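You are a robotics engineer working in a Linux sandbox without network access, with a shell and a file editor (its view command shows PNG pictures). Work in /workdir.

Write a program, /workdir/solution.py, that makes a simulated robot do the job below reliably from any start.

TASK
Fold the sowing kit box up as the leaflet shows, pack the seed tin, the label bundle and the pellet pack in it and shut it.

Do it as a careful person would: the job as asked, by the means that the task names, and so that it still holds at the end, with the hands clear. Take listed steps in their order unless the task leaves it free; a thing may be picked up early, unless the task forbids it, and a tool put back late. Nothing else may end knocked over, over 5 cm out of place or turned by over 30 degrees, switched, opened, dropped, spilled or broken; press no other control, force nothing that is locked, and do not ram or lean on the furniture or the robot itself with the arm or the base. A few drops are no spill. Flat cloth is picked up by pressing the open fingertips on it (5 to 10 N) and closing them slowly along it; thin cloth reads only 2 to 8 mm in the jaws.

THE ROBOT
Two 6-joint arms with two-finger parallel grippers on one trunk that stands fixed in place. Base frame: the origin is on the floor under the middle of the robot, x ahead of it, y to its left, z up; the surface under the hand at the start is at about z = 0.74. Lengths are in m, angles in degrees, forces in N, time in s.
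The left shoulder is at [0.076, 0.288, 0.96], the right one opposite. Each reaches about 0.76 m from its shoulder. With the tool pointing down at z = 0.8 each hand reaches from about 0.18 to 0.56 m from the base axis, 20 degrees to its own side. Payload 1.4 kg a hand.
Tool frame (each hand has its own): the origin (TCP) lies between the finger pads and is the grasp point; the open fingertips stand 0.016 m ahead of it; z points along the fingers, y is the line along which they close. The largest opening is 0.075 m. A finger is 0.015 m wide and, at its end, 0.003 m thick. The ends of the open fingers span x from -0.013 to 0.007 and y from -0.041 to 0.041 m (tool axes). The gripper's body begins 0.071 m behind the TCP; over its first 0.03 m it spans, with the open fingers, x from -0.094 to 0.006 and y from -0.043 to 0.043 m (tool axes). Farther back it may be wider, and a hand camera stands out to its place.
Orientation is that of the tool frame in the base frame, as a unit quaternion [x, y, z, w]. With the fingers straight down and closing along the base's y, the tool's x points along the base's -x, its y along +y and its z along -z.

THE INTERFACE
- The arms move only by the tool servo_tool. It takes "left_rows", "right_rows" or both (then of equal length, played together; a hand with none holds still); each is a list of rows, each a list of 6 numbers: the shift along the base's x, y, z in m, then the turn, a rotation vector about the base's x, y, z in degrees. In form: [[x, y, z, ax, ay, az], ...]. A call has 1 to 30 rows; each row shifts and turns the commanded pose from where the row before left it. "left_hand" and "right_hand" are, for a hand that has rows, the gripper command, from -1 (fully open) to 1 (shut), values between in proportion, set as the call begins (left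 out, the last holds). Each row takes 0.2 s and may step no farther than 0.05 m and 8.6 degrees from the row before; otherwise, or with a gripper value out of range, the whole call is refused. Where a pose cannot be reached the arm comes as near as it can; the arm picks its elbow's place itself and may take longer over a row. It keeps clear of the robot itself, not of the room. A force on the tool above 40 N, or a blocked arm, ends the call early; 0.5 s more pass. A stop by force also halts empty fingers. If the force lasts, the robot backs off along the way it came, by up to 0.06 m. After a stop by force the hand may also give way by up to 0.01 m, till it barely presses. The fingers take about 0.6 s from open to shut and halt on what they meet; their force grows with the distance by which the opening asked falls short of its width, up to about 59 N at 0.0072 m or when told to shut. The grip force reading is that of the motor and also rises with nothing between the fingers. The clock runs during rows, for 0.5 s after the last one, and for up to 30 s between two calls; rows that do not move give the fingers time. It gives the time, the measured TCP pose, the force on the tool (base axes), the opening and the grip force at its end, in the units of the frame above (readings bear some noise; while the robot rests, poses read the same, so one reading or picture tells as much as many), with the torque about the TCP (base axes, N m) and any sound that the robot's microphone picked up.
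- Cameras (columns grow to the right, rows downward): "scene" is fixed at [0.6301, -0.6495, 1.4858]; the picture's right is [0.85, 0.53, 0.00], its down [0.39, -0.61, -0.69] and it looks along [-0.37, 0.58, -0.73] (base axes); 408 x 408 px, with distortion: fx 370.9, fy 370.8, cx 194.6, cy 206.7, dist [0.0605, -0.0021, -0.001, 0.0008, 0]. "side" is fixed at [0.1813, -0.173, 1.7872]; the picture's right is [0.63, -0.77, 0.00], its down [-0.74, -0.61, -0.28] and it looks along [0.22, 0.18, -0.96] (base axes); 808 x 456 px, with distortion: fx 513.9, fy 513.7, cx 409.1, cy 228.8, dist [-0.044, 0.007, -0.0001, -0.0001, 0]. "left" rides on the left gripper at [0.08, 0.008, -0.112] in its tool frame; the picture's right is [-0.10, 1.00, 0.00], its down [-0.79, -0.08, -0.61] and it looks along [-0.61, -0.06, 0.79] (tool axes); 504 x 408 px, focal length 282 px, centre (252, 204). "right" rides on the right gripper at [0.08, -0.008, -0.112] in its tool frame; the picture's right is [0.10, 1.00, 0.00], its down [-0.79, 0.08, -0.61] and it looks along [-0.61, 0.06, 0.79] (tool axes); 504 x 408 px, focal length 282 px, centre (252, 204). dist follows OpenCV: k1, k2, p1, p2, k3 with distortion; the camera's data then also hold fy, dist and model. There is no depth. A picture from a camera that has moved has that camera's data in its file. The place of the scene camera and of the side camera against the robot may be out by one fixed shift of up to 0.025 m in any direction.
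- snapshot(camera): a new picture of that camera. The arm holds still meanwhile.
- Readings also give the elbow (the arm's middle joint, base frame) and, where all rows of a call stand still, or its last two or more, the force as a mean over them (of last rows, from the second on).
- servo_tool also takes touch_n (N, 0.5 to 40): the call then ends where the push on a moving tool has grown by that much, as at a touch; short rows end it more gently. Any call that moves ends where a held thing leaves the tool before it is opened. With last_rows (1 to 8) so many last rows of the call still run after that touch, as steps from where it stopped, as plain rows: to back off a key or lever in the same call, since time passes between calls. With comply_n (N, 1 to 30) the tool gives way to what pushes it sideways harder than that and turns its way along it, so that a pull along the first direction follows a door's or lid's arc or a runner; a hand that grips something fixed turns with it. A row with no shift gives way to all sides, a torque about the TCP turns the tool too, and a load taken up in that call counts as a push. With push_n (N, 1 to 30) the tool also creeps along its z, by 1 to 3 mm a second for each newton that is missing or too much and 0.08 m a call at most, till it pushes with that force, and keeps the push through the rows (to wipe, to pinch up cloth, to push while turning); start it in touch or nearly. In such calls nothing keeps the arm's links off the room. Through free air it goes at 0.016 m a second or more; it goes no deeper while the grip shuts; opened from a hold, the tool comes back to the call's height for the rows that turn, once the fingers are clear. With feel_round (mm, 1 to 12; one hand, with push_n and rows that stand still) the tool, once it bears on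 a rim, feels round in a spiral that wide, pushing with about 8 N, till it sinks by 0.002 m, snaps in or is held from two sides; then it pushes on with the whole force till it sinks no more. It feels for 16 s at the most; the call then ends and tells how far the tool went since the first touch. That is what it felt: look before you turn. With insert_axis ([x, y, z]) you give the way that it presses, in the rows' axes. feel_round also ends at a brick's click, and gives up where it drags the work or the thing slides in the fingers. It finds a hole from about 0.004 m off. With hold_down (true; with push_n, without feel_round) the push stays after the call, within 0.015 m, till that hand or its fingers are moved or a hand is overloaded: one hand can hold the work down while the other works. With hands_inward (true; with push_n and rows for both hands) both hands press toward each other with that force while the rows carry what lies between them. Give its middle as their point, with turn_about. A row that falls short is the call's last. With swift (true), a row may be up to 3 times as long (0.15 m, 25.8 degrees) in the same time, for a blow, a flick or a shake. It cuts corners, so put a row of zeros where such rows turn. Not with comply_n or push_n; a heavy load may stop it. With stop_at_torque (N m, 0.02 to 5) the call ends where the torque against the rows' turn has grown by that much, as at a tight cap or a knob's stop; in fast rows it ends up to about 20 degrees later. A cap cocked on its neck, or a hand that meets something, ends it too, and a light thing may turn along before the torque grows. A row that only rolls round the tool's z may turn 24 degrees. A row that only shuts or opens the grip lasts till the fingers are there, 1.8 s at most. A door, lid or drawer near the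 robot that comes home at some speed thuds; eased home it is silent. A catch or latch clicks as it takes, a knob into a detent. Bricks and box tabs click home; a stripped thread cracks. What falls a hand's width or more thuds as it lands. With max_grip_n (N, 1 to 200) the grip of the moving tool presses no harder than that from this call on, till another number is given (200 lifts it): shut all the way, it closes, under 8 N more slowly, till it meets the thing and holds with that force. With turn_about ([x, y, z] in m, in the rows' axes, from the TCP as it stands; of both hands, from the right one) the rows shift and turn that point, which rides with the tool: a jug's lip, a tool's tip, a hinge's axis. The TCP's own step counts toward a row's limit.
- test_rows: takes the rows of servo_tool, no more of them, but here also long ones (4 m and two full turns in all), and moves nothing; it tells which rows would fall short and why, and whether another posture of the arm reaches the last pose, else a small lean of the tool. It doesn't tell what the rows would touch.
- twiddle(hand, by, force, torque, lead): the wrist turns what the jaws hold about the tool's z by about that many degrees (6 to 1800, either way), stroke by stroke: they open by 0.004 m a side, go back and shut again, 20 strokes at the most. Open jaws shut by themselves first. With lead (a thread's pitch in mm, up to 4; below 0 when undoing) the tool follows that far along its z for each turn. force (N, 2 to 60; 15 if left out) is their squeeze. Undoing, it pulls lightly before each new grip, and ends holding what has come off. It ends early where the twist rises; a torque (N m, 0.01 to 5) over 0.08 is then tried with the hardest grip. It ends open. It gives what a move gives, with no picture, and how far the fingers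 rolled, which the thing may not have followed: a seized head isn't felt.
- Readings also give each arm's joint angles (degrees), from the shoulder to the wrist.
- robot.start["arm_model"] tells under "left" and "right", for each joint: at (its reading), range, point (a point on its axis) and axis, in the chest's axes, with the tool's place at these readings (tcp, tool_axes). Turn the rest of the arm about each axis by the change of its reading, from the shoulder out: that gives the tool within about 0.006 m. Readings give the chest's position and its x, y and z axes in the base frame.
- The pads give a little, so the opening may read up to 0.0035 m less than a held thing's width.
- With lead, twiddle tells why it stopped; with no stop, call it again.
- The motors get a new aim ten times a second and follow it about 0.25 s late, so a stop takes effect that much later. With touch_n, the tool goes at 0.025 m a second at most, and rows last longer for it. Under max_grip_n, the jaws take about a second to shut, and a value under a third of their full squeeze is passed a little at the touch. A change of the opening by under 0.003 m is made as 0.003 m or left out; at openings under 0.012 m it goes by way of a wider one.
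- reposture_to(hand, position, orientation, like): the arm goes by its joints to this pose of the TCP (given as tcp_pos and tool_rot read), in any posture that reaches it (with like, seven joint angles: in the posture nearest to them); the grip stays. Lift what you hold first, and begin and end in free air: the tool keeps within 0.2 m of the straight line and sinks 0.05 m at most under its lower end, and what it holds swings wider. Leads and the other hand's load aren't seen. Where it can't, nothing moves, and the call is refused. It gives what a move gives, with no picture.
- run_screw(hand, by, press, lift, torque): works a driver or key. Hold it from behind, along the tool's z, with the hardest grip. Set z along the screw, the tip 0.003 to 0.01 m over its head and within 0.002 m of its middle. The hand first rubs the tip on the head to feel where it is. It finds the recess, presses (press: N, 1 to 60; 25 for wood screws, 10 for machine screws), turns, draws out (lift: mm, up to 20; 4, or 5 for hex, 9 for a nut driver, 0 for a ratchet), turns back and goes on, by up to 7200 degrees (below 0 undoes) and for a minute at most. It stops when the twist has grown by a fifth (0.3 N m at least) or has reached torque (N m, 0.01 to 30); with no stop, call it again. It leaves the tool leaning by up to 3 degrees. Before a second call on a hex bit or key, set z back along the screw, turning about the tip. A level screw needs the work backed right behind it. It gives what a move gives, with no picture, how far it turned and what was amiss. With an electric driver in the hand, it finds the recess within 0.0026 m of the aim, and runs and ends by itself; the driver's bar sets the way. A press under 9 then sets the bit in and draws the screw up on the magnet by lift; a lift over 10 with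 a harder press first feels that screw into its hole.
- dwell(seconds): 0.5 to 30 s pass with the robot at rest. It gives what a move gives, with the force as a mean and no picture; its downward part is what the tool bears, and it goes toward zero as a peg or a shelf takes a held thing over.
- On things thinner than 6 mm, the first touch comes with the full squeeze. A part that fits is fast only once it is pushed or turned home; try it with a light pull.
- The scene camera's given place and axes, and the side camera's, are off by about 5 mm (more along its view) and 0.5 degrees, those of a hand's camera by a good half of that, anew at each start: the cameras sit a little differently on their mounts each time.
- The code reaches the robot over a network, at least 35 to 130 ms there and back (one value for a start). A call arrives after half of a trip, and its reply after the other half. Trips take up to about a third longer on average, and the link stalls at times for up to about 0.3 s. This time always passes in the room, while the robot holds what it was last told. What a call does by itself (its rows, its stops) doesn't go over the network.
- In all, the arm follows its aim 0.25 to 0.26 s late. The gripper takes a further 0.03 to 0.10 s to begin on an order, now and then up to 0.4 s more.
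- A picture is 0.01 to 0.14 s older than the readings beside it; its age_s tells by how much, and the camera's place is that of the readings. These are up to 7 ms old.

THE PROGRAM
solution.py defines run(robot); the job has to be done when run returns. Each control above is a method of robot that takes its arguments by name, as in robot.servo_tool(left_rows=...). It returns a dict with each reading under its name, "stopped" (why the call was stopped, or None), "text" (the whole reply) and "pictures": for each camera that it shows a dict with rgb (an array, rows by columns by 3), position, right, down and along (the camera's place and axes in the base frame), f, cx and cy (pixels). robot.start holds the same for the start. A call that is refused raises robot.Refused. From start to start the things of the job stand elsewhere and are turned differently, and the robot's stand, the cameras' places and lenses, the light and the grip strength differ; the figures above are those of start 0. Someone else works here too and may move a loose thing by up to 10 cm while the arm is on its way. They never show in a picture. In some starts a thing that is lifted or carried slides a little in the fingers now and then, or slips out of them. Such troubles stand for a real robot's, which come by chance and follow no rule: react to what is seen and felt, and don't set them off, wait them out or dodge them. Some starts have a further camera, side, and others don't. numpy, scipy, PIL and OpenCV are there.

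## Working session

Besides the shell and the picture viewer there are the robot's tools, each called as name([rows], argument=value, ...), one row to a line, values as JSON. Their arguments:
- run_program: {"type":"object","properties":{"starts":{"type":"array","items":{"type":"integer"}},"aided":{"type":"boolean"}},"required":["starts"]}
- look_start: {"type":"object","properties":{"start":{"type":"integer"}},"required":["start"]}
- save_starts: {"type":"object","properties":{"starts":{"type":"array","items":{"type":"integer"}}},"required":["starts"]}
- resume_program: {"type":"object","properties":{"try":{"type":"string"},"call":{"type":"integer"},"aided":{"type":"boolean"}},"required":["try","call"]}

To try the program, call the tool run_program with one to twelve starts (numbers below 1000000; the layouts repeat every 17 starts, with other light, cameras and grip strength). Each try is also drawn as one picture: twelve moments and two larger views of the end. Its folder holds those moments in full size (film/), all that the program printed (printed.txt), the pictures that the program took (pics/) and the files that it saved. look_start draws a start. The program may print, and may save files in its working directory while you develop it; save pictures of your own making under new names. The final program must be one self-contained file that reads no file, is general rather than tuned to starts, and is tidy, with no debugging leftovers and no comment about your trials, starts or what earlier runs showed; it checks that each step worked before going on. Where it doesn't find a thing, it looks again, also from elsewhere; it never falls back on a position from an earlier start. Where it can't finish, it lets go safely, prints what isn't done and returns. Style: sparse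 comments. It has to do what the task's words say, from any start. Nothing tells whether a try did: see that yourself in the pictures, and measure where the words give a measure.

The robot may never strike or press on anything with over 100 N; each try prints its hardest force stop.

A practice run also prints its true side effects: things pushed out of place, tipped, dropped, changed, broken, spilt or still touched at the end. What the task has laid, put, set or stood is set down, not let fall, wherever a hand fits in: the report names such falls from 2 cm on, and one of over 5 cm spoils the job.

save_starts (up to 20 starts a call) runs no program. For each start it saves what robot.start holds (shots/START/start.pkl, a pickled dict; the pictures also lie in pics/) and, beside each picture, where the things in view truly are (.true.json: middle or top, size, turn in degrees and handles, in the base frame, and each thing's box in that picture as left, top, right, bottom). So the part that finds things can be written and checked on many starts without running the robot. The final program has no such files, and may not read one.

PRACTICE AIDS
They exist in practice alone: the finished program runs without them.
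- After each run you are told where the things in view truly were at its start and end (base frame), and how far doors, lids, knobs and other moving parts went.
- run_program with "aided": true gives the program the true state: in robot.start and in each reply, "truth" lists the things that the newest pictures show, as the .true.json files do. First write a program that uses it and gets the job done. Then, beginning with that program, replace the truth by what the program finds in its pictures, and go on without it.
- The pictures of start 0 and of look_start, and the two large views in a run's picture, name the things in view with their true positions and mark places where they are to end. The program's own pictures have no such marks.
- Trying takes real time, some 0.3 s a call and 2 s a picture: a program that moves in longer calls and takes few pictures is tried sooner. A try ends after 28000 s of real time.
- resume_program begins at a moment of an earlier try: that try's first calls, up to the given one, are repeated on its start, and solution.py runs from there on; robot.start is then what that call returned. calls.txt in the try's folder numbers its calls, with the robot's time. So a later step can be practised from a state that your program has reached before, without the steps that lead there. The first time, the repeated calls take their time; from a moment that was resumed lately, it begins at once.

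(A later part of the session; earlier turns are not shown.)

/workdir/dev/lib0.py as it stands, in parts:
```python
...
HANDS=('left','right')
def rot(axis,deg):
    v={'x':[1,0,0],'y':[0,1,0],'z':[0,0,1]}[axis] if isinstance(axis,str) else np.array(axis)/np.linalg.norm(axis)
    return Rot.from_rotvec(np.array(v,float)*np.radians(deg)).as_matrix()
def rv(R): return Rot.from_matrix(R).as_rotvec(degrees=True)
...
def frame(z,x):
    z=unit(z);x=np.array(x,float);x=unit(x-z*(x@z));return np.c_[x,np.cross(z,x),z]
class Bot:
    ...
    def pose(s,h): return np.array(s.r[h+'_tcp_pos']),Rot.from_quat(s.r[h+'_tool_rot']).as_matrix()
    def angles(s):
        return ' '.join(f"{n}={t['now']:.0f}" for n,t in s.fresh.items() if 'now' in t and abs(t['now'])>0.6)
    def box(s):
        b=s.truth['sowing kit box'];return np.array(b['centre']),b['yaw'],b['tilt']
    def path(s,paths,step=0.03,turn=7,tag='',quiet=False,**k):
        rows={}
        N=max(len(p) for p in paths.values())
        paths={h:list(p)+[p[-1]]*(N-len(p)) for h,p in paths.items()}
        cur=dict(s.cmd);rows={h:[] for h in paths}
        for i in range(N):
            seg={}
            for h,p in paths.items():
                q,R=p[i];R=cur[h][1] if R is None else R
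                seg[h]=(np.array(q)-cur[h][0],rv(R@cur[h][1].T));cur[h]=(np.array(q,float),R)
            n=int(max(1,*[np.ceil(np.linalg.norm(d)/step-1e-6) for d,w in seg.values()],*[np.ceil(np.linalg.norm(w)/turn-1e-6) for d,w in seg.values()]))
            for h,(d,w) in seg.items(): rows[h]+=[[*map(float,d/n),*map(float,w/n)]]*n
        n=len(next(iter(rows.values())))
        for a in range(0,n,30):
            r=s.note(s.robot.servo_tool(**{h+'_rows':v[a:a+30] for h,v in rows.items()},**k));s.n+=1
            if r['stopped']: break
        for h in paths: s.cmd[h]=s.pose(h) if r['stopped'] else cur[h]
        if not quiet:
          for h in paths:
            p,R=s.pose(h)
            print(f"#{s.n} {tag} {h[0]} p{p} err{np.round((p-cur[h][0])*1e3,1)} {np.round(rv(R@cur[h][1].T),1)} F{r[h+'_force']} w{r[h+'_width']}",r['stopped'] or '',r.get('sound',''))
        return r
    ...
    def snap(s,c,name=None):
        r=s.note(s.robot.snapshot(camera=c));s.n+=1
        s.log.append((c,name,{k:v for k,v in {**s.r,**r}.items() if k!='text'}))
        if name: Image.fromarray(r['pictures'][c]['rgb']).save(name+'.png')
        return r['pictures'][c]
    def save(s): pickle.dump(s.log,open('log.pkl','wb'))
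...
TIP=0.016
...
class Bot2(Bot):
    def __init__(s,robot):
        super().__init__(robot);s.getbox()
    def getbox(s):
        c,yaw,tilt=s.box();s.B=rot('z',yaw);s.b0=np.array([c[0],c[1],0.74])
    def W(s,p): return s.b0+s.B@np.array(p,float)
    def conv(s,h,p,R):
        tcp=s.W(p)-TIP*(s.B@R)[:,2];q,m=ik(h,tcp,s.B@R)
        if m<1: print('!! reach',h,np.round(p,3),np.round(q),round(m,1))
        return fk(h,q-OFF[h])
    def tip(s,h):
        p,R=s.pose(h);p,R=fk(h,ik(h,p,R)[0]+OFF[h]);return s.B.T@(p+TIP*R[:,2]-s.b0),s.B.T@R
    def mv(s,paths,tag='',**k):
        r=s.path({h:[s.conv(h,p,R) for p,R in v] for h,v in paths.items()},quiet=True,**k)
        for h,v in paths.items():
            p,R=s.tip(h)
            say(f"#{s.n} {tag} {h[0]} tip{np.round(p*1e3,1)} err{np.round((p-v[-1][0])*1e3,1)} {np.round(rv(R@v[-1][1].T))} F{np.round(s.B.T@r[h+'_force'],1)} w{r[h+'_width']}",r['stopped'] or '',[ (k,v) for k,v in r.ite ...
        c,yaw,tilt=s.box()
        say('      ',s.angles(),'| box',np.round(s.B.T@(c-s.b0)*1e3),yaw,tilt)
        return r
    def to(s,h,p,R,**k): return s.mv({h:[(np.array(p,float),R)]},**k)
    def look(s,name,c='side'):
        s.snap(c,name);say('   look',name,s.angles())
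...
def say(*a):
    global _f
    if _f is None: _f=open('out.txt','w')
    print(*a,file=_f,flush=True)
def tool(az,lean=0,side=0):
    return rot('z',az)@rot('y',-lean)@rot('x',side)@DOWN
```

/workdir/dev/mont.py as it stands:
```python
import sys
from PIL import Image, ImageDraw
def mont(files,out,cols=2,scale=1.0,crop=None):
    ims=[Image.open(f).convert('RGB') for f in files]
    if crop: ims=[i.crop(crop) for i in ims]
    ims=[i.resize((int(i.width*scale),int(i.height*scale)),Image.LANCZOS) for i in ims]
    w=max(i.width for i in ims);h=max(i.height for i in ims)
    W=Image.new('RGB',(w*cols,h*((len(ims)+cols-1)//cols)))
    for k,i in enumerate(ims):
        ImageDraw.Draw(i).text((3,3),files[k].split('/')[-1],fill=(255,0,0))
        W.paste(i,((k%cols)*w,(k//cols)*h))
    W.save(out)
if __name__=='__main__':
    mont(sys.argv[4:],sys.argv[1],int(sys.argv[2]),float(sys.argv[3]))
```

View /workdir/pics/m.png

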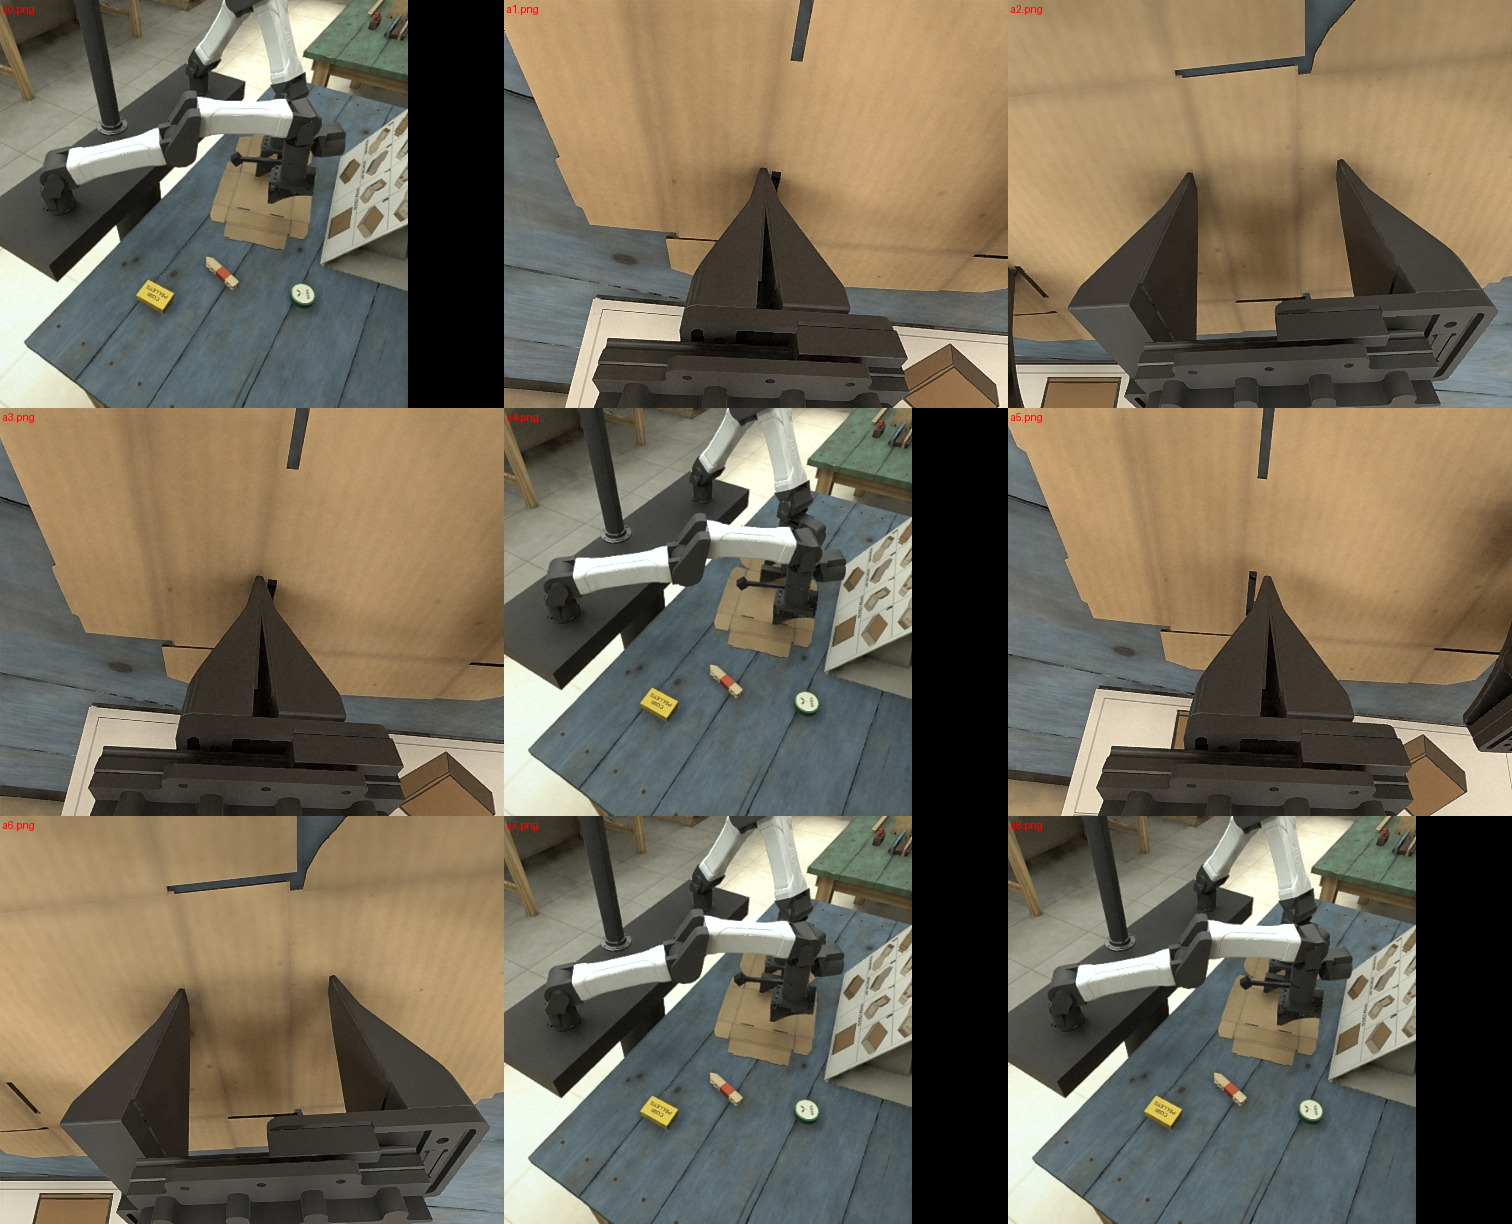

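```bash
cd /workdir; cat > dev/dry.py <<'E'
import sys,pickle,json,glob,os
import numpy as np
from scipy.spatial.transform import Rotation as Rot
src=open('/workdir/solution.py').read()
s=int(sys.argv[1]) if len(sys.argv)>1 else 0
class Mock:
    class Refused(Exception): pass
    def __init__(m):
        m.start=pickle.load(open(f'/workdir/shots/{s}/start.pkl','rb'));th={}
        for f in glob.glob(f'/workdir/shots/{s}/pics/*.true.json'):
            for t in json.load(open(f))['things']: th[t['name']]=t
        m.start['truth']=list(th.values());m.r={k:v for k,v in m.start.items()};m.n=0
    def servo_tool(m,**k):
        m.n+=1;r=dict(m.r)
        for h in('left','right'):
            for row in k.get(h+'_rows',[]):
                assert np.linalg.norm(row[:3])<=0.05 and np.linalg.norm(row[3:])<=8.6
                r[h+'_tcp_pos']=list(np.array(r[h+'_tcp_pos'])+row[:3])
                r[h+'_tool_rot']=list((Rot.from_rotvec(row[3:],degrees=True)*Rot.from_quat(r[h+'_tool_rot'])).as_quat())
                q,mg=G['ik'](h,np.array(r[h+'_tcp_pos']),Rot.from_quat(r[h+'_tool_rot']).as_matrix())
                if mg<0: print('row out of reach, call',m.n,h,np.round(q),round(mg,1))
        m.r=r;return r
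    def snapshot(m,camera): m.n+=1;return {'stopped':None,'pictures':{camera:m.start['pictures'][camera]},'truth':m.start['truth']}
    def dwell(m,seconds): m.n+=1;return m.r
os.makedirs('/tmp/dry',exist_ok=True);os.chdir('/tmp/dry')
G={'__name__':'sol'};exec(compile(src,'solution.py','exec'),G);m=Mock();G['run'](m);print('dry ok, calls',m.n)
E
cat > dev/e2.py <<'E'
def run(robot):
    b=Bot2(robot)
    b.B=rot('z',16.4)
    RH=tool(25,25)
    b.to('right',[0.0,-0.09,0.08],RH,right_hand=-1)
    b.to('right',[0.0,-0.09,0.012],RH,step=0.015)
    b.to('right',[0.0,-0.09,-0.02],RH,step=0.004)
    R=tool(0,8)
    b.to('left',[0.12,0.05,0.10],tool(0,15),left_hand=1)
    b.to('left',[0.140,0.05,0.008],R,step=0.015)
    b.to('left',[0.140,0.05,-0.002],R,step=0.002)
    b.snap('left','a1')
    b.to('left',[0.127,0.05,-0.002],R,step=0.002)
    b.snap('left','a3');b.look('a4','scene')
    for th in (10,20,30,45,60,75,90):
        r=0.043
        b.to('left',[0.0815+r*np.cos(np.radians(th))+0.002,0.05,r*np.sin(np.radians(th))-0.003],R,step=0.002,tag=str(th))
    b.snap('right','a5');b.snap('left','a6');b.look('a7','scene')
    b.to('left',[0.135,0.05,0.05],R,step=0.01)
    b.look('a8','scene')
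    b.save()
E
cat dev/lib0.py dev/e2.py > solution.py; python3 dev/dry.py 0
```

```text
dry ok, calls 22
```

run_program(starts=[0], aided=true)

```text
start 0: the program ran to its end; ended at 30 s after 22 calls; force stops 0; side effects: kit box inner is still touched; picture: runs/005_start0/film.png
truly, at the start (base frame, m): sowing kit box middle [0.406, 0.093, 0.741], turned 16.0 degrees; seed tin middle [0.613, -0.158, 0.75], turned 118.0 degrees; sowing kit box inside top [0.406, 0.094, 0.743], turned 16.0 degrees; label bundle middle [0.431, -0.2, 0.749], turned -17.0 degrees; pellet pack middle [0.342, -0.332, 0.75], turned -178.0 degrees; sowing kit box left side middle [0.305, 0.063, 0.741], turned to -0.0 degrees (shut 90.0, open 0.0); sowing kit box left back ear middle [0.277, 0.159, 0.741], turned to 0.0 degrees (shut 90.0, open 0.0); sowing kit box left front ear middle [0.334, -0.036, 0.741], turned to -0.0 degrees (shut 90.0, open 0.0); sowing kit box back wall middle [0.378, 0.189, 0.741], turned to -0.0 degrees (shut 90.0, open 0.0); sowing kit box front wall middle [0.435, -0.004, 0.741], turned to -0.0 degrees (shut 90.0, open 0.0); sowing kit box wall top middle [0.442, -0.03, 0.741], turned to -0.0 degrees (shut 90.0, open 0.0); sowing kit box inner wall middle [0.45, -0.056, 0.741], turned to 0.0 degrees (shut 90.0, open 0.0); sowing kit box right side middle [0.508, 0.122, 0.741], turned to -0.0 degrees (shut 90.0, open 0.0); sowing kit box left lid wing middle [0.258, 0.257, 0.741], turned to 0.0 degrees (shut 90.0, open 0.0); sowing kit box lid middle [0.351, 0.281, 0.741], turned to 0.0 degrees (shut 90.0, open 0.0); sowing kit box right back ear middle [0.479, 0.218, 0.741], turned to 0.0 degrees (shut 90.0, open 0.0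)
truly, at the end (base frame, m): sowing kit box middle [0.401, 0.091, 0.742], turned 19.0 degrees; seed tin middle [0.613, -0.158, 0.75], turned 118.0 degrees; sowing kit box inside top [0.4, 0.093, 0.743], turned 19.0 degrees; label bundle middle [0.431, -0.2, 0.749], turned -17.0 degrees; pellet pack middle [0.342, -0.332, 0.75], turned -178.0 degrees; sowing kit box wall top middle [0.441, -0.03, 0.741], turned to -0.0 degrees (shut 90.0, open 0.0); sowing kit box front wall middle [0.433, -0.004, 0.741], turned to 0.0 degrees (shut 90.0, open 0.0); sowing kit box inner wall middle [0.45, -0.056, 0.741], turned to 0.0 degrees (shut 90.0, open 0.0); sowing kit box left front ear middle [0.333, -0.039, 0.742], turned to 0.0 degrees (shut 90.0, open 0.0); sowing kit box right side middle [0.501, 0.125, 0.742], turned to 0.3 degrees (shut 90.0, open 0.0); sowing kit box right back ear middle [0.469, 0.22, 0.742], turned to 0.0 degrees (shut 90.0, open 0.0); sowing kit box right front ear middle [0.533, 0.028, 0.742], turned to 0.0 degrees (shut 90.0, open 0.0); sowing kit box left side middle [0.3, 0.058, 0.742], turned to -0.0 degrees (shut 90.0, open 0.0); leaflet middle [0.672, 0.172, 0.873], turned -79.0 degrees; sowing kit box back wall middle [0.369, 0.187, 0.742], turned to -0.0 degrees (shut 90.0, open 0.0); sowing kit box right lid wing middle [0.428, 0.311, 0.742], turned to 0.0 degrees (shut 90.0, open 0.0)
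truly, parts that move: sowing kit box left side turns from 90 (shut) to 0 (open) degrees: -0 at the start, -0 to -0 on the way, -0 at the end; sowing kit box left back ear turns from 90 (shut) to 0 (open) degrees: 0 at the start, 0 to 0 on the way, 0 at the end; sowing kit box left front ear turns from 90 (shut) to 0 (open) degrees: -0 at the start, -0 to -0 on the way, 0 at the end; sowing kit box back wall turns from 90 (shut) to 0 (open) degrees: -0 at the start, -0.1 to -0 on the way, -0 at the end; sowing kit box front wall turns from 90 (shut) to 0 (open) degrees: -0 at the start, -0 to -0 on the way, 0 at the end; sowing kit box wall top turns from 90 (shut) to 0 (open) degrees: -0 at the start, -0 to -0 on the way, -0 at the end; sowing kit box inner wall turns from 90 (shut) to 0 (open) degrees: 0 at the start, 0 to 0 on the way, 0 at the end; sowing kit box right side turns from 90 (shut) to 0 (open) degrees: -0 at the start, -0 to 0.3 on the way, 0.3 at the end
```

```bash
cd /workdir; R=$(ls -d runs/* | tail -1); cat $R/out.txt $R/printed.txt; python3 dev/mont.py pics/m.png 4 0.8 $R/a?.png
```

```text
#1  r tip[ -25.6 -118.9  101.9] err[-25.6 -28.9  21.9] [-1.  3. -6.] F[-0.6 -1.3  0.4] w0.0751  
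        | box [0. 0. 1.] 16.0 0
#2  r tip[ -24.  -117.4   36.8] err[-24.  -27.4  24.8] [-0.  3. -6.] F[-0.9 -1.   1.7] w0.0751  
        | box [0. 0. 1.] 16.0 0
#3  r tip[ -24.1 -118.1    6.1] err[-24.1 -28.1  26.1] [-1.  3. -6.] F[-1.5 -0.2  1.2] w0.0751  
        | box [0. 0. 1.] 16.0 0
#4  l tip[117.8  49.  101.9] err[-2.2 -1.   1.9] [-0.  0. -0.] F[-2.7  1.1  0.2] w0.0  
        | box [0. 0. 2.] 16.0 0
#5  l tip[140.4  48.8   9.8] err[ 0.4 -1.2  1.8] [-0. -0.  0.] F[-2.6  1.6 -0.2] w0.0  
        | box [0. 0. 1.] 16.0 0
#6  l tip[140.3  48.7   1.4] err[ 0.3 -1.3  3.4] [-0. -0. -0.] F[ 0.   0.  -0.3] w0.0  
        | box [0. 0. 1.] 16.0 0
#8  l tip[137.7  47.1   1.9] err[10.7 -2.9  3.9] [-1. -2.  0.] F[-0.2  1.   0.9] w0.0  
        | box [0. 0. 1.] 16.0 0
   look a4 
#11 10 l tip[131.5  51.    2.9] err[ 5.6  1.  -1.6] [-0. -1.  0.] F[ 1.6  0.9 -0.1] w0.0  
        | box [-4.  0.  2.] 18.0 0
#12 20 l tip[124.5  51.9   8.7] err[ 0.6  1.9 -3. ] [ 0.  0. -0.] F[ 0.9 -0.1 -0.8] w0.0  
        | box [-5. -1.  2.] 19.0 0
#13 30 l tip[120.6  52.5  15. ] err[-0.1  2.5 -3.5] [ 0.  0. -0.] F[1.9 0.1 0. ] w0.0  
        | box [-5. -1.  2.] 19.0 0
#14 45 l tip[114.6  52.9  25. ] err[ 0.7  2.9 -2.4] [ 0.  0. -0.] F[-0.1 -0.1  0.5] w0.0  
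        | box [-5. -1.  2.] 19.0 0
#15 60 l tip[104.9  53.1  31.5] err[-0.1  3.1 -2.8] [ 0.  0. -0.] F[ 1.1  0.1 -0.5] w0.0  
        | box [-5. -1.  2.] 19.0 0
#16 75 l tip[94.  52.1 35.2] err[-0.6  2.1 -3.3] [ 0.  0. -0.] F[ 0.8 -0.4 -1.4] w0.0  
        | box [-5. -1.  2.] 19.0 0
#17 90 l tip[82.6 52.8 36.9] err[-0.9  2.8 -3.1] [ 0.  1. -0.] F[ 0.6 -0.5 -0.4] w0.0  
        | box [-5. -1.  2.] 19.0 0
   look a7 
#21  l tip[135.1  50.4  51.7] err[0.1 0.4 1.7] [-0. -0. -0.] F[-1.2  0.9 -0.3] w0.0  
        | box [-5. -1.  2.] 19.0 0
   look a8 
```

View /workdir/pics/m.png

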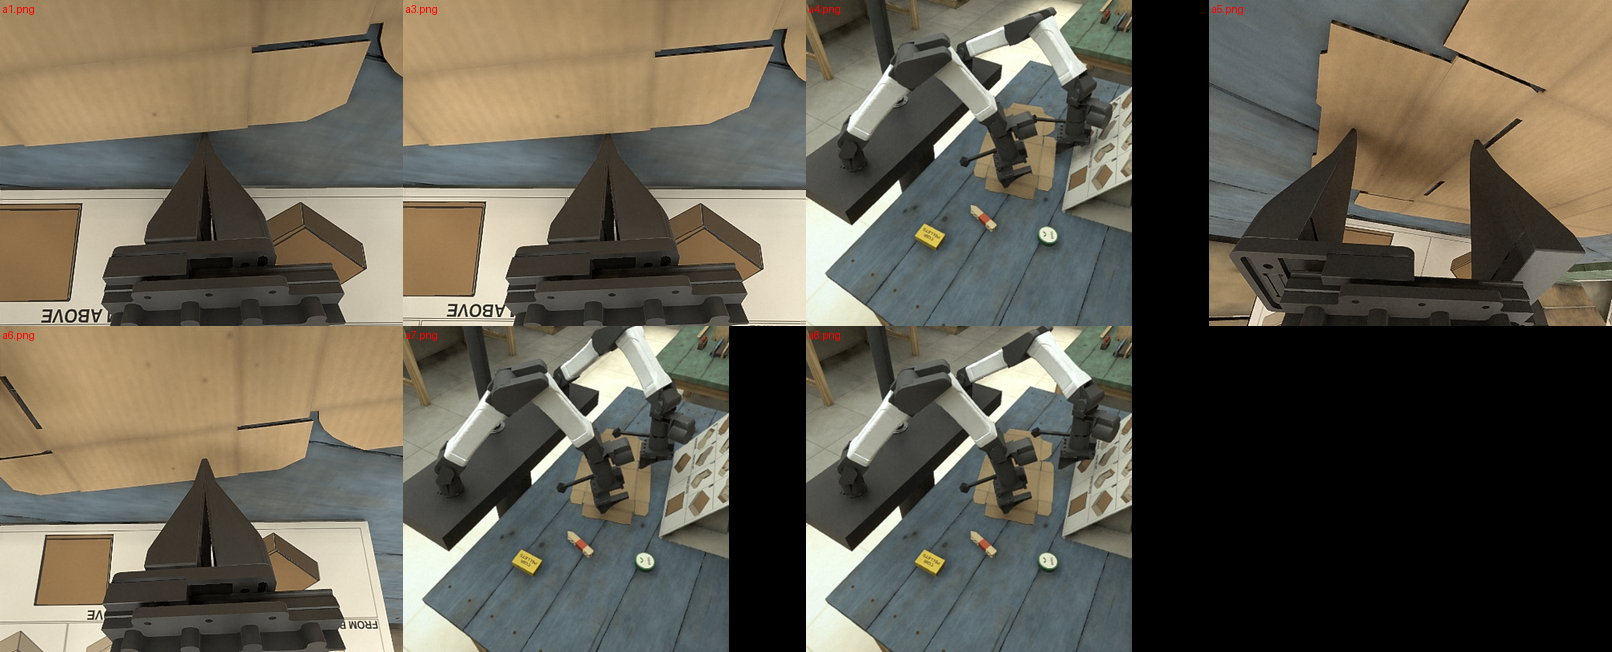

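```bash
cd /workdir; python3 - <<'E'
s=open('dev/lib0.py').read()
s=s.replace("""        c,yaw,tilt=s.box()
        say('      ',s.angles(),""","""        extra={k:v for k,v in r.items() if k not in s.robot.start and 'joints allow' not in k}
        if extra: say('   EXTRA',extra)
        c,yaw,tilt=s.box()
        say('      ',s.angles(),""")
s=s.replace(",[ (k,v) for k,v in r.items() if 'sound' in k or 'hear' in k] or '')",")")
open('dev/lib0.py','w').write(s)
E
cat > dev/e2.py <<'E'
def run(robot):
    b=Bot2(robot)
    b.B=rot('z',16.4)
    RH=tool(25,25)
    r=b.to('right',[0.0,-0.09,0.08],RH,right_hand=-1)
    say(r['text'])
    b.cmd['right']=b.pose('right')
    R=tool(0,8)
    b.to('left',[0.12,0.05,0.10],tool(0,15),left_hand=1)
    b.to('right',[0.0,-0.09,0.08],RH,right_hand=-1)
    b.to('right',[0.0,-0.09,0.012],RH,step=0.015)
    b.to('right',[0.0,-0.09,-0.02],RH,step=0.004)
    b.to('left',[0.136,0.05,0.008],R,step=0.015)
    b.to('left',[0.136,0.05,-0.002],R,step=0.002)
    b.snap('left','a1')
    b.to('left',[0.110,0.05,-0.002],R,step=0.002)
    b.snap('left','a3')
    for th in (10,20,30,45,60,75,90):
        r=0.048-0.02*max(0,1-th/80)-0.003
        b.to('left',[0.0815+r*np.cos(np.radians(th))+0.002,0.05,0.045*np.sin(np.radians(th))-0.003],R,step=0.002,tag=str(th))
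    b.snap('right','a5');b.snap('left','a6');b.look('a7','scene')
    b.to('left',[0.135,0.05,0.05],R,step=0.01)
    b.look('a8','scene')
    b.save()
E
cat dev/lib0.py dev/e2.py > solution.py; python3 dev/dry.py 0
```

```text
dry ok, calls 22
```

run_program(starts=[0], aided=true)

```text
start 0: the program ran to its end; ended at 32 s after 22 calls; force stops 0; side effects: kit box is still touched; kit box roll is still touched; picture: runs/006_start0/film.png
truly, at the start (base frame, m): sowing kit box middle [0.406, 0.093, 0.741], turned 16.0 degrees; seed tin middle [0.613, -0.158, 0.75], turned 118.0 degrees; sowing kit box inside top [0.406, 0.094, 0.743], turned 16.0 degrees; label bundle middle [0.431, -0.2, 0.749], turned -17.0 degrees; pellet pack middle [0.342, -0.332, 0.75], turned -178.0 degrees; sowing kit box left side middle [0.305, 0.063, 0.741], turned to -0.0 degrees (shut 90.0, open 0.0); sowing kit box left back ear middle [0.277, 0.159, 0.741], turned to 0.0 degrees (shut 90.0, open 0.0); sowing kit box left front ear middle [0.334, -0.036, 0.741], turned to -0.0 degrees (shut 90.0, open 0.0); sowing kit box back wall middle [0.378, 0.189, 0.741], turned to -0.0 degrees (shut 90.0, open 0.0); sowing kit box front wall middle [0.435, -0.004, 0.741], turned to -0.0 degrees (shut 90.0, open 0.0); sowing kit box wall top middle [0.442, -0.03, 0.741], turned to -0.0 degrees (shut 90.0, open 0.0); sowing kit box inner wall middle [0.45, -0.056, 0.741], turned to 0.0 degrees (shut 90.0, open 0.0); sowing kit box right side middle [0.508, 0.122, 0.741], turned to -0.0 degrees (shut 90.0, open 0.0); sowing kit box left lid wing middle [0.258, 0.257, 0.741], turned to 0.0 degrees (shut 90.0, open 0.0); sowing kit box lid middle [0.351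, 0.281, 0.741], turned to 0.0 degrees (shut 90.0, open 0.0); sowing kit box right back ear middle [0.479, 0.218, 0.741], turned to 0.0 degrees (shut 90.0, open 0.0)
truly, at the end (base frame, m): sowing kit box middle [0.408, 0.094, 0.741], turned 17.0 degrees; seed tin middle [0.613, -0.158, 0.75], turned 118.0 degrees; sowing kit box inside top [0.408, 0.095, 0.743], turned 17.0 degrees; label bundle middle [0.431, -0.2, 0.749], turned -17.0 degrees; pellet pack middle [0.342, -0.332, 0.75], turned -178.0 degrees; sowing kit box front wall middle [0.437, -0.003, 0.741], turned to -0.0 degrees (shut 90.0, open 0.0); sowing kit box wall top middle [0.445, -0.029, 0.741], turned to 0.0 degrees (shut 90.0, open 0.0); sowing kit box inner wall middle [0.452, -0.055, 0.741], turned to 0.1 degrees (shut 90.0, open 0.0); sowing kit box right side middle [0.509, 0.124, 0.741], turned to 0.0 degrees (shut 90.0, open 0.0); sowing kit box right back ear middle [0.481, 0.22, 0.742], turned to 0.0 degrees (shut 90.0, open 0.0); sowing kit box left front ear middle [0.336, -0.035, 0.742], turned to 0.0 degrees (shut 90.0, open 0.0); sowing kit box right front ear middle [0.538, 0.026, 0.742], turned to 0.0 degrees (shut 90.0, open 0.0); sowing kit box left side middle [0.307, 0.064, 0.742], turned to 0.0 degrees (shut 90.0, open 0.0); leaflet middle [0.672, 0.172, 0.873], turned -79.0 degrees; sowing kit box back wall middle [0.379, 0.19, 0.741], turned to 0.0 degrees (shut 90.0, open 0.0); sowing kit box right lid wing middle [0.442, 0.312, 0.742], turned to 0.0 degrees (shut 90.0, open 0.0)
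truly, parts that move: sowing kit box left side turns from 90 (shut) to 0 (open) degrees: -0 at the start, -0 to -0 on the way, 0 at the end; sowing kit box left back ear turns from 90 (shut) to 0 (open) degrees: 0 at the start, 0 to 0 on the way, 0 at the end; sowing kit box left front ear turns from 90 (shut) to 0 (open) degrees: -0 at the start, -0 to -0 on the way, 0 at the end; sowing kit box back wall turns from 90 (shut) to 0 (open) degrees: -0 at the start, -0 to -0 on the way, 0 at the end; sowing kit box front wall turns from 90 (shut) to 0 (open) degrees: -0 at the start, -0 to -0 on the way, -0 at the end; sowing kit box wall top turns from 90 (shut) to 0 (open) degrees: -0 at the start, -0 to -0 on the way, 0 at the end; sowing kit box inner wall turns from 90 (shut) to 0 (open) degrees: 0 at the start, 0 to 0.1 on the way, 0.1 at the end; sowing kit box right side turns from 90 (shut) to 0 (open) degrees: -0 at the start, -0 to -0 on the way, 0 at the end
```

```bash
cd /workdir; R=$(ls -d runs/* | tail -1); cat $R/out.txt $R/printed.txt; python3 dev/mont.py pics/m.png 3 0.8 $R/a?.png
```

```text
#1  r tip[ -25.6 -118.9  101.9] err[-25.6 -28.9  21.9] [-1.  3. -6.] F[-0.6 -1.3  0.4] w0.0751 
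   EXTRA {'right hand out of reach, approached as far as the arm can': 'row 11 (row 11: the arm would meet the other arm; short by 0.015 m and 2.0 degrees)'}
        | box [0. 0. 1.] 16.0 0
t: 2.8
left_tcp_pos: [0.3247, 0.0769, 0.952]
left_tool_rot: [0.001, 1.0, -0.002, 0.001]
left_force: [-0.1, -0.1, 0.5]
left_ft_torque: [0.02, 0.0, 0.02]
left_width: 0.0751
left_grip_force: 0.0
left_joint angles: [35.8, 24.1, 0.0, 81.6, 74.1, 89.8, 35.7]
left_elbow: [0.1638, 0.225, 1.2009]
right_tcp_pos: [0.4123, -0.0285, 0.859]
right_tool_rot: [-0.319, 0.927, 0.077, 0.182]
right_force: [-0.2, -1.4, 0.4]
right_ft_torque: [0.04, 0.0, -0.01]
right_width: 0.0751
right_grip_force: 0.0
right_joint angles: [37.0, 31.1, 0.0, 93.1, 33.1, 88.0, -0.7]
right_elbow: [0.1849, -0.2059, 1.1861]
right hand out of reach, approached as far as the arm can: row 11 (row 11: the arm would meet the other arm; short by 0.015 m and 2.0 degrees)
right joints allow a turn about the tool's z of: [120.0, 0.0]
chest position: [0.0, -0.0, 0.96]
chest axes: [[1.0, 0.0, 0.0], [0.0, 1.0, 0.0], [0.0, 0.0, 1.0]]
#2  l tip[118.3  48.3 102. ] err[-1.7 -1.7  2. ] [-0.  0. -0.] F[ 1.3 -1.3  0.1] w0.0 
        | box [0. 0. 1.] 16.0 0
#3  r tip[  1.  -90.7  80.6] err[ 1.  -0.7  0.6] [ 0. -0. -0.] F[-2.  -1.4  0.6] w0.0751 
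        | box [0. 0. 1.] 16.0 0
#4  r tip[  1.7 -90.   14.3] err[ 1.7 -0.   2.3] [ 0. -0. -0.] F[ 0.1 -0.1  1.2] w0.0751 
        | box [0. 0. 1.] 16.0 0
#5  r tip[  3.7 -89.2   4.9] err[ 3.7  0.8 24.9] [ 0. -1. -0.] F[-4.4 -2.3  8.8] w0.0747 
        | box [2. 0. 1.] 17.0 0
#6  l tip[135.8  49.3  10. ] err[-0.2 -0.7  2. ] [-0.  0.  0.] F[-3.   1.   0.2] w0.0 
        | box [2. 0. 1.] 17.0 0
#7  l tip[136.9  48.7   3.9] err[ 0.9 -1.3  5.9] [-0. -0. -0.] F[-0.5  0.   2.1] w0.0 
        | box [2. 0. 1.] 17.0 0
#9  l tip[127.4  46.9   4.9] err[17.4 -3.1  6.9] [-1. -3.  0.] F[ 1.5 -1.   2.3] w0.0 
        | box [2. 0. 1.] 17.0 0
#11 10 l tip[113.8  52.3   4.7] err[ 3.3  2.3 -0.1] [ 0. -0.  0.] F[ 0.2  0.5 -0.5] w0.0 
        | box [2. 0. 1.] 17.0 0
#12 20 l tip[111.4  52.7   8.6] err[-0.3  2.7 -3.8] [0. 0. 0.] F[1.3 0.5 0.1] w0.0 
        | box [2. 0. 1.] 17.0 0
#13 30 l tip[110.9  53.1  15.7] err[-0.8  3.1 -3.8] [0. 0. 0.] F[-0.7  0.1  0.4] w0.0 
        | box [2. 0. 1.] 17.0 0
#14 45 l tip[110.2  52.6  26.2] err[ 1.1  2.6 -2.6] [0. 0. 0.] F[ 0.7  0.3 -0.6] w0.0 
        | box [2. 0. 1.] 17.0 0
#15 60 l tip[105.1  52.   33.2] err[ 1.6  2.  -2.8] [0. 0. 0.] F[ 0.4 -0.1 -1.4] w0.0 
        | box [2. 0. 1.] 17.0 0
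#16 75 l tip[95.1 53.3 38.4] err[ 0.3  3.3 -2.1] [0. 0. 0.] F[ 1.2 -1.   0. ] w0.0 
        | box [2. 0. 1.] 17.0 0
#17 90 l tip[83.5 53.1 40.4] err[ 0.   3.1 -1.6] [ 0.  0. -0.] F[ 0.9 -0.7  0.2] w0.0 
        | box [2. 0. 1.] 17.0 0
   look a7 
#21  l tip[135.4  51.4  51.6] err[0.4 1.4 1.6] [-0. -0.  0.] F[-1.3  0.7 -0.2] w0.0 
        | box [2. 0. 1.] 17.0 0
   look a8 
```

View /workdir/pics/m.png

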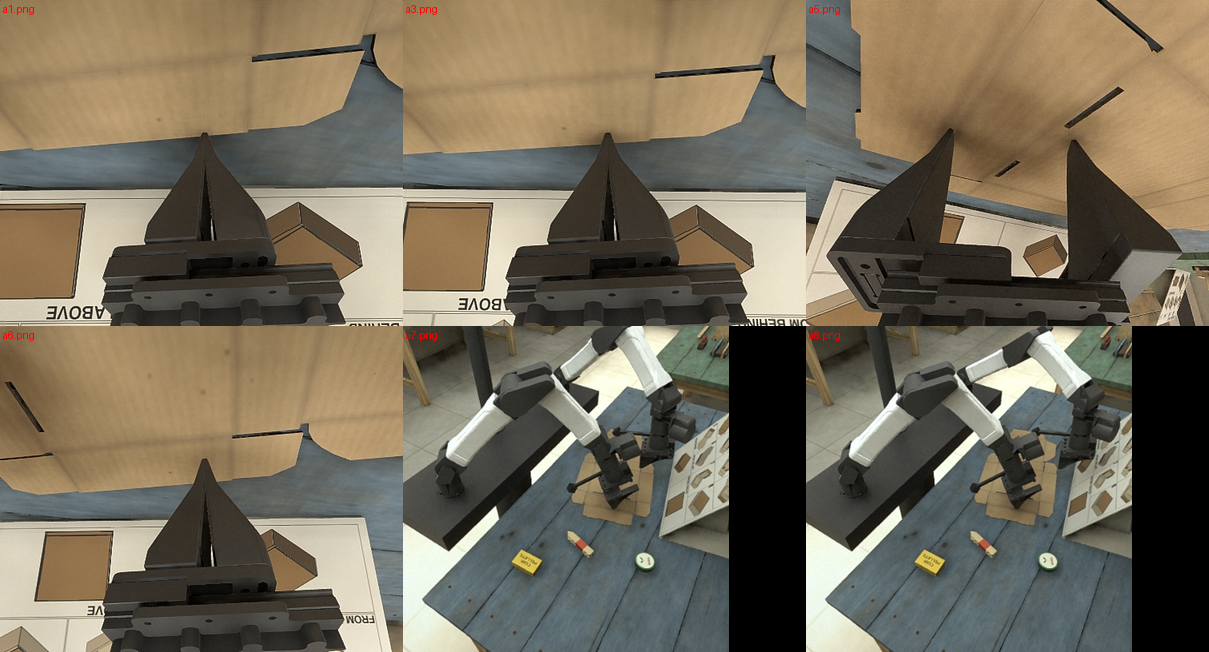

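```bash
cd /workdir; cat > dev/e2.py <<'E'
def run(robot):
    b=Bot2(robot)
    b.B=rot('z',16.4)
    RH=tool(25,20)
    R=tool(0,10)
    b.to('left',[0.12,0.05,0.10],tool(0,15),left_hand=1)
    b.to('right',[0.0,-0.09,0.08],RH,right_hand=-1)
    b.to('right',[0.0,-0.09,0.012],RH,step=0.015)
    b.to('right',[-0.002,-0.091,-0.025],RH,step=0.004)
    b.to('left',[0.146,0.05,0.008],R,step=0.015)
    b.to('left',[0.146,0.05,-0.002],R,step=0.002)
    b.snap('left','a1')
    b.to('left',[0.118,0.05,-0.002],R,step=0.002)
    b.snap('left','a3')
    for th in (10,20,30,45,60,75,90):
        r=0.048-0.02*max(0,1-th/80)-0.003
        b.to('left',[0.0815+r*np.cos(np.radians(th))+0.008,0.05,0.045*np.sin(np.radians(th))-0.003],R,step=0.002,tag=str(th))
    b.snap('right','a5');b.snap('left','a6');b.look('a7','scene')
    b.to('left',[0.14,0.05,0.05],R,step=0.01)
    b.look('a8','scene')
    b.save()
E
cat dev/lib0.py dev/e2.py > solution.py; python3 dev/dry.py 0
```

```text
dry ok, calls 21
```

run_program(starts=[0], aided=true)

```text
start 0: the program ran to its end; ended at 32 s after 21 calls; force stops 0; side effects: kit box is still touched; kit box roll is still touched; picture: runs/007_start0/film.png
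truly, at the start (base frame, m): sowing kit box middle [0.406, 0.093, 0.741], turned 16.0 degrees; seed tin middle [0.613, -0.158, 0.75], turned 118.0 degrees; sowing kit box inside top [0.406, 0.094, 0.743], turned 16.0 degrees; label bundle middle [0.431, -0.2, 0.749], turned -17.0 degrees; pellet pack middle [0.342, -0.332, 0.75], turned -178.0 degrees; sowing kit box left side middle [0.305, 0.063, 0.741], turned to -0.0 degrees (shut 90.0, open 0.0); sowing kit box left back ear middle [0.277, 0.159, 0.741], turned to 0.0 degrees (shut 90.0, open 0.0); sowing kit box left front ear middle [0.334, -0.036, 0.741], turned to -0.0 degrees (shut 90.0, open 0.0); sowing kit box back wall middle [0.378, 0.189, 0.741], turned to -0.0 degrees (shut 90.0, open 0.0); sowing kit box front wall middle [0.435, -0.004, 0.741], turned to -0.0 degrees (shut 90.0, open 0.0); sowing kit box wall top middle [0.442, -0.03, 0.741], turned to -0.0 degrees (shut 90.0, open 0.0); sowing kit box inner wall middle [0.45, -0.056, 0.741], turned to 0.0 degrees (shut 90.0, open 0.0); sowing kit box right side middle [0.508, 0.122, 0.741], turned to -0.0 degrees (shut 90.0, open 0.0); sowing kit box left lid wing middle [0.258, 0.257, 0.741], turned to 0.0 degrees (shut 90.0, open 0.0); sowing kit box lid middle [0.351, 0.281, 0.741], turned to 0.0 degrees (shut 90.0, open 0.0); sowing kit box right back ear middle [0.479, 0.218, 0.741], turned to 0.0 degrees (shut 90.0, open 0.0)
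truly, at the end (base frame, m): sowing kit box middle [0.406, 0.093, 0.742], turned 17.0 degrees; seed tin middle [0.613, -0.158, 0.75], turned 118.0 degrees; sowing kit box inside top [0.406, 0.094, 0.743], turned 17.0 degrees; label bundle middle [0.431, -0.2, 0.749], turned -17.0 degrees; pellet pack middle [0.342, -0.332, 0.75], turned -178.0 degrees; sowing kit box front wall middle [0.435, -0.004, 0.741], turned to 0.0 degrees (shut 90.0, open 0.0); sowing kit box wall top middle [0.443, -0.03, 0.741], turned to -0.0 degrees (shut 90.0, open 0.0); sowing kit box inner wall middle [0.45, -0.056, 0.741], turned to 0.1 degrees (shut 90.0, open 0.0); sowing kit box right side middle [0.507, 0.123, 0.742], turned to 0.8 degrees (shut 90.0, open 0.0); sowing kit box right back ear middle [0.479, 0.219, 0.742], turned to 0.0 degrees (shut 90.0, open 0.0); sowing kit box left front ear middle [0.334, -0.036, 0.742], turned to 0.3 degrees (shut 90.0, open 0.0); sowing kit box right front ear middle [0.536, 0.025, 0.742], turned to 0.0 degrees (shut 90.0, open 0.0); sowing kit box left side middle [0.305, 0.063, 0.742], turned to 0.0 degrees (shut 90.0, open 0.0); leaflet middle [0.672, 0.172, 0.873], turned -79.0 degrees; sowing kit box back wall middle [0.377, 0.189, 0.742], turned to -0.1 degrees (shut 90.0, open 0.0); sowing kit box right lid wing middle [0.441, 0.311, 0.741], turned to 0.0 degrees (shut 90.0, open 0.0)
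truly, parts that move: sowing kit box left side turns from 90 (shut) to 0 (open) degrees: -0 at the start, -0 to -0 on the way, 0 at the end; sowing kit box left back ear turns from 90 (shut) to 0 (open) degrees: 0 at the start, 0 to 0 on the way, 0 at the end; sowing kit box left front ear turns from 90 (shut) to 0 (open) degrees: -0 at the start, -0 to 0.3 on the way, 0.3 at the end; sowing kit box back wall turns from 90 (shut) to 0 (open) degrees: -0 at the start, -0.1 to -0 on the way, -0.1 at the end; sowing kit box front wall turns from 90 (shut) to 0 (open) degrees: -0 at the start, -0 to -0 on the way, 0 at the end; sowing kit box wall top turns from 90 (shut) to 0 (open) degrees: -0 at the start, -0 to -0 on the way, -0 at the end; sowing kit box inner wall turns from 90 (shut) to 0 (open) degrees: 0 at the start, 0 to 0.1 on the way, 0.1 at the end; sowing kit box right side turns from 90 (shut) to 0 (open) degrees: -0 at the start, -0 to 2.4 on the way, 0.8 at the end
```

```bash
cd /workdir; R=$(ls -d runs/* | tail -1); cat $R/out.txt $R/printed.txt; python3 dev/mont.py pics/m.png 3 0.8 $R/a?.png
```

```text
#1  l tip[119.6  48.1 101. ] err[-0.4 -1.9  1. ] [-0.  0. -0.] F[-1.9  1.3 -0.8] w0.0 
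        | box [0. 0. 1.] 16.0 0
#2  r tip[ -1.2 -91.8  80.6] err[-1.2 -1.8  0.6] [-0.  0. -1.] F[-2.5 -0.2  0.4] w0.0751 
        | box [0. 0. 1.] 16.0 0
#3  r tip[  1.8 -90.8  14.1] err[ 1.8 -0.8  2.1] [-0. -0. -0.] F[-2.5 -0.3  1.8] w0.0751 
        | box [0. 0. 1.] 16.0 0
#4  r tip[  1.1 -89.9   3.8] err[ 3.1  1.1 28.8] [-0. -0. -0.] F[-4.  -1.9 12.2] w0.0747 
        | box [0. 0. 1.] 16.0 0
#5  l tip[146.4  49.    9.6] err[ 0.4 -1.   1.6] [-0. -0.  0.] F[-1.5  0.5  0.3] w0.0 
        | box [0. 0. 1.] 16.0 0
#6  l tip[147.7  48.9   1.7] err[ 1.7 -1.1  3.7] [-0. -0.  0.] F[ 0.1 -0.2  1.6] w0.0 
        | box [0. 0. 1.] 16.0 0
#8  l tip[137.3  47.4   2.2] err[19.3 -2.6  4.2] [-1. -3.  1.] F[ 3.3 -0.1  0.7] w0.0 
        | box [0. 0. 1.] 16.0 0
#10 10 l tip[136.2  47.6   4.3] err[19.6 -2.4 -0.5] [-1. -4.  1.] F[ 3.3  0.2 -1.4] w0.0 
       right side=2 | box [0. 0. 1.] 16.0 0
#11 20 l tip[125.3  52.7   8.7] err[ 7.7  2.7 -3.7] [-0. -1.  0.] F[-0.7  0.6  0.9] w0.0 
       right side=1 | box [0. 0. 2.] 17.0 0
#12 30 l tip[118.5  54.   15.7] err[ 0.9  4.  -3.8] [0. 0. 0.] F[ 1.4 -0.2 -1.2] w0.0 
       right side=1 | box [0. 0. 2.] 17.0 0
#13 45 l tip[117.2  52.8  26.2] err[ 2.1  2.8 -2.7] [ 0. -0.  0.] F[ 1.2 -0.6 -0.6] w0.0 
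       right side=1 | box [0. 0. 2.] 17.0 0
#14 60 l tip[111.5  52.9  32.4] err[ 2.   2.9 -3.5] [0. 0. 0.] F[ 1.3 -0.5  0.4] w0.0 
       right side=1 | box [0. 0. 2.] 17.0 0
#15 75 l tip[101.8  53.2  37.6] err[ 1.   3.2 -2.9] [0. 0. 0.] F[ 0.1 -0.5  0.1] w0.0 
       right side=1 | box [0. 0. 2.] 17.0 0
#16 90 l tip[90.2 53.2 39.7] err[ 0.7  3.2 -2.3] [ 0.  0. -0.] F[ 0.4  0.2 -0.7] w0.0 
       right side=1 | box [0. 0. 2.] 17.0 0
   look a7 right side=1
#20  l tip[140.8  50.5  51.7] err[0.8 0.5 1.7] [-0. -0.  0.] F[-1.9  0.8 -0.8] w0.0 
       right side=1 | box [0. 0. 2.] 17.0 0
   look a8 right side=1
```

View /workdir/pics/m.png

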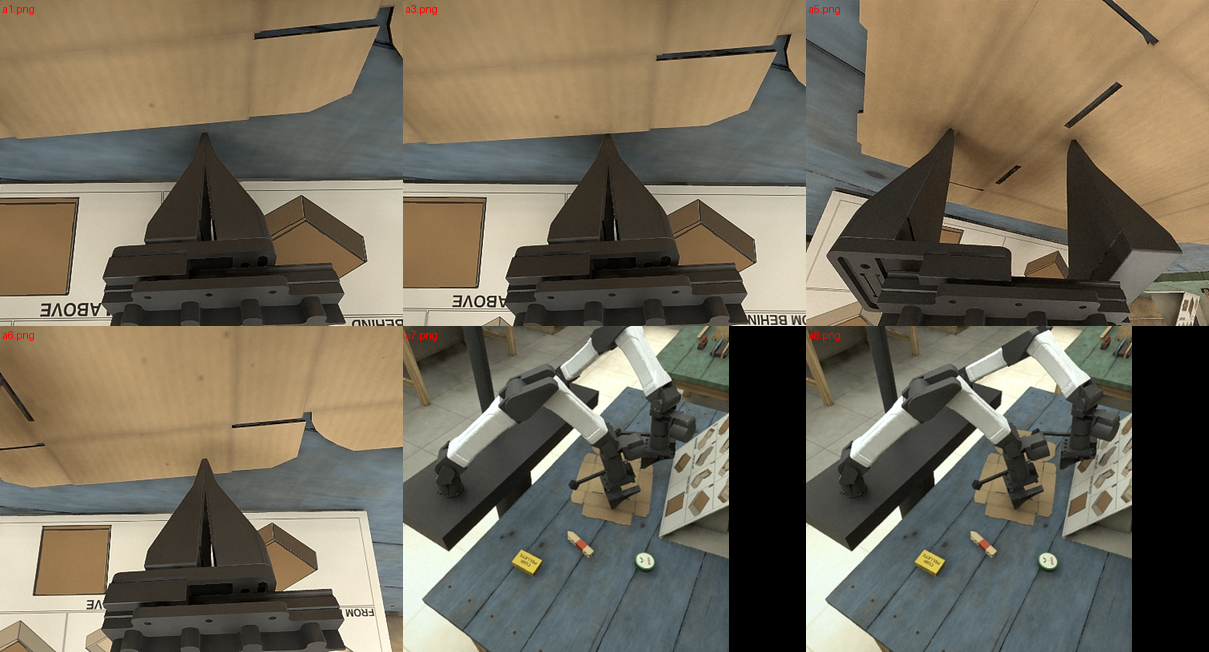

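```bash
cd /workdir; python3 - <<'E'
s=open('dev/lib0.py').read()
s=s.replace("super().__init__(robot);s.getbox()","super().__init__(robot);s.getbox();s.pt={h:np.array([0,0,TIP]) for h in HANDS}")
s=s.replace("tcp=s.W(p)-TIP*(s.B@R)[:,2]","tcp=s.W(p)-s.B@R@s.pt[h]")
s=s.replace("s.B.T@(p+TIP*R[:,2]-s.b0)","s.B.T@(p+R@s.pt[h]-s.b0)")
s=s.replace("s.cmd[h]=s.pose(h) if r['stopped'] else cur[h]","s.cmd[h]=s.pose(h) if r['stopped'] or any(k.startswith(h+' hand out of') for k in r) else cur[h]")
s=s.replace("""        for h,v in paths.items():
            p,R=s.tip(h)
            say(f"#{s.n} {tag} {h[0]} tip{np.round(p*1e3,1)} err{np.round((p-v[-1][0])*1e3,1)} {np.round(rv(R@v[-1][1].T))} F{np.round(s.B.T@r[h+'_force'],1)} w{r[h+'_width']}",r['stopped'] or '')
""","""        o=f'#{s.n} {tag}';F=lambda v,n=1:'['+' '.join(f'{x:.{n}f}' for x in v)+']'
        for h,v in paths.items():
            p,R=s.tip(h)
            o+=f" {h[0].upper()}{F(p*1e3)} e{F((p-v[-1][0])*1e3)} {F(rv(R@v[-1][1].T),0)} F{F(s.B.T@r[h+'_force'])} w{r[h+'_width']*1e3:.0f} "+(r['stopped'] or '')
""")
s=s.replace("        if extra: say('   EXTRA',extra)\n","")
s=s.replace("say('      ',s.angles(),'| box',np.round(s.B.T@(c-s.b0)*1e3),yaw,tilt)","say(o,'|',s.angles(),'| box',F(s.B.T@(c-s.b0)*1e3,0),yaw,tilt,extra or '')")
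s=s.replace("""f"{n}={t['now']:.0f}" for""","""f"{''.join(w[0] for w in n.split()).upper() if ' ' in n else n}={t['now']:.0f}" for""")
open('dev/lib0.py','w').write(s)
E
cat > dev/e2.py <<'E'
def run(robot):
    b=Bot2(robot)
    b.B=rot('z',16.4)
    RH=tool(25,25)
    L=np.radians(30)
    R=frame([np.sin(L),0,-np.cos(L)],[0,1,0])
    sg=np.sign(-R[2,1]);say('finger',sg)
    b.to('left',[-0.12,0.08,0.12],R,left_hand=-1)
    b.pt['left']=np.array([0.002,sg*0.0375,TIP])
    b.to('right',[0.04,-0.10,0.08],RH,right_hand=-1)
    b.to('right',[0.04,-0.10,0.012],RH,step=0.015)
    b.to('right',[0.038,-0.101,-0.035],RH,step=0.004)
    Y=0.05
    b.to('left',[-0.138,Y,0.008],R,step=0.015)
    b.to('left',[-0.138,Y,-0.002],R,step=0.002)
    b.snap('left','a1')
    b.to('left',[-0.112,Y,-0.002],R,step=0.002)
    b.snap('left','a3')
    for th in (5,10,15,20,30,45,60,75,90):
        r=0.048-0.018*max(0,1-th/80)-0.003
        b.to('left',[-0.0815-r*np.cos(np.radians(th)),Y,0.042*np.sin(np.radians(th))-0.002],R,step=0.002,tag=str(th))
        if th==20: b.snap('left','a4')
    b.snap('right','a5');b.snap('left','a6');b.look('a7','scene')
    b.to('left',[-0.14,Y,0.05],R,step=0.01)
    b.look('a8','scene')
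    b.save()
E
cat dev/lib0.py dev/e2.py > solution.py; python3 dev/dry.py 0
```

```text
dry ok, calls 24
```

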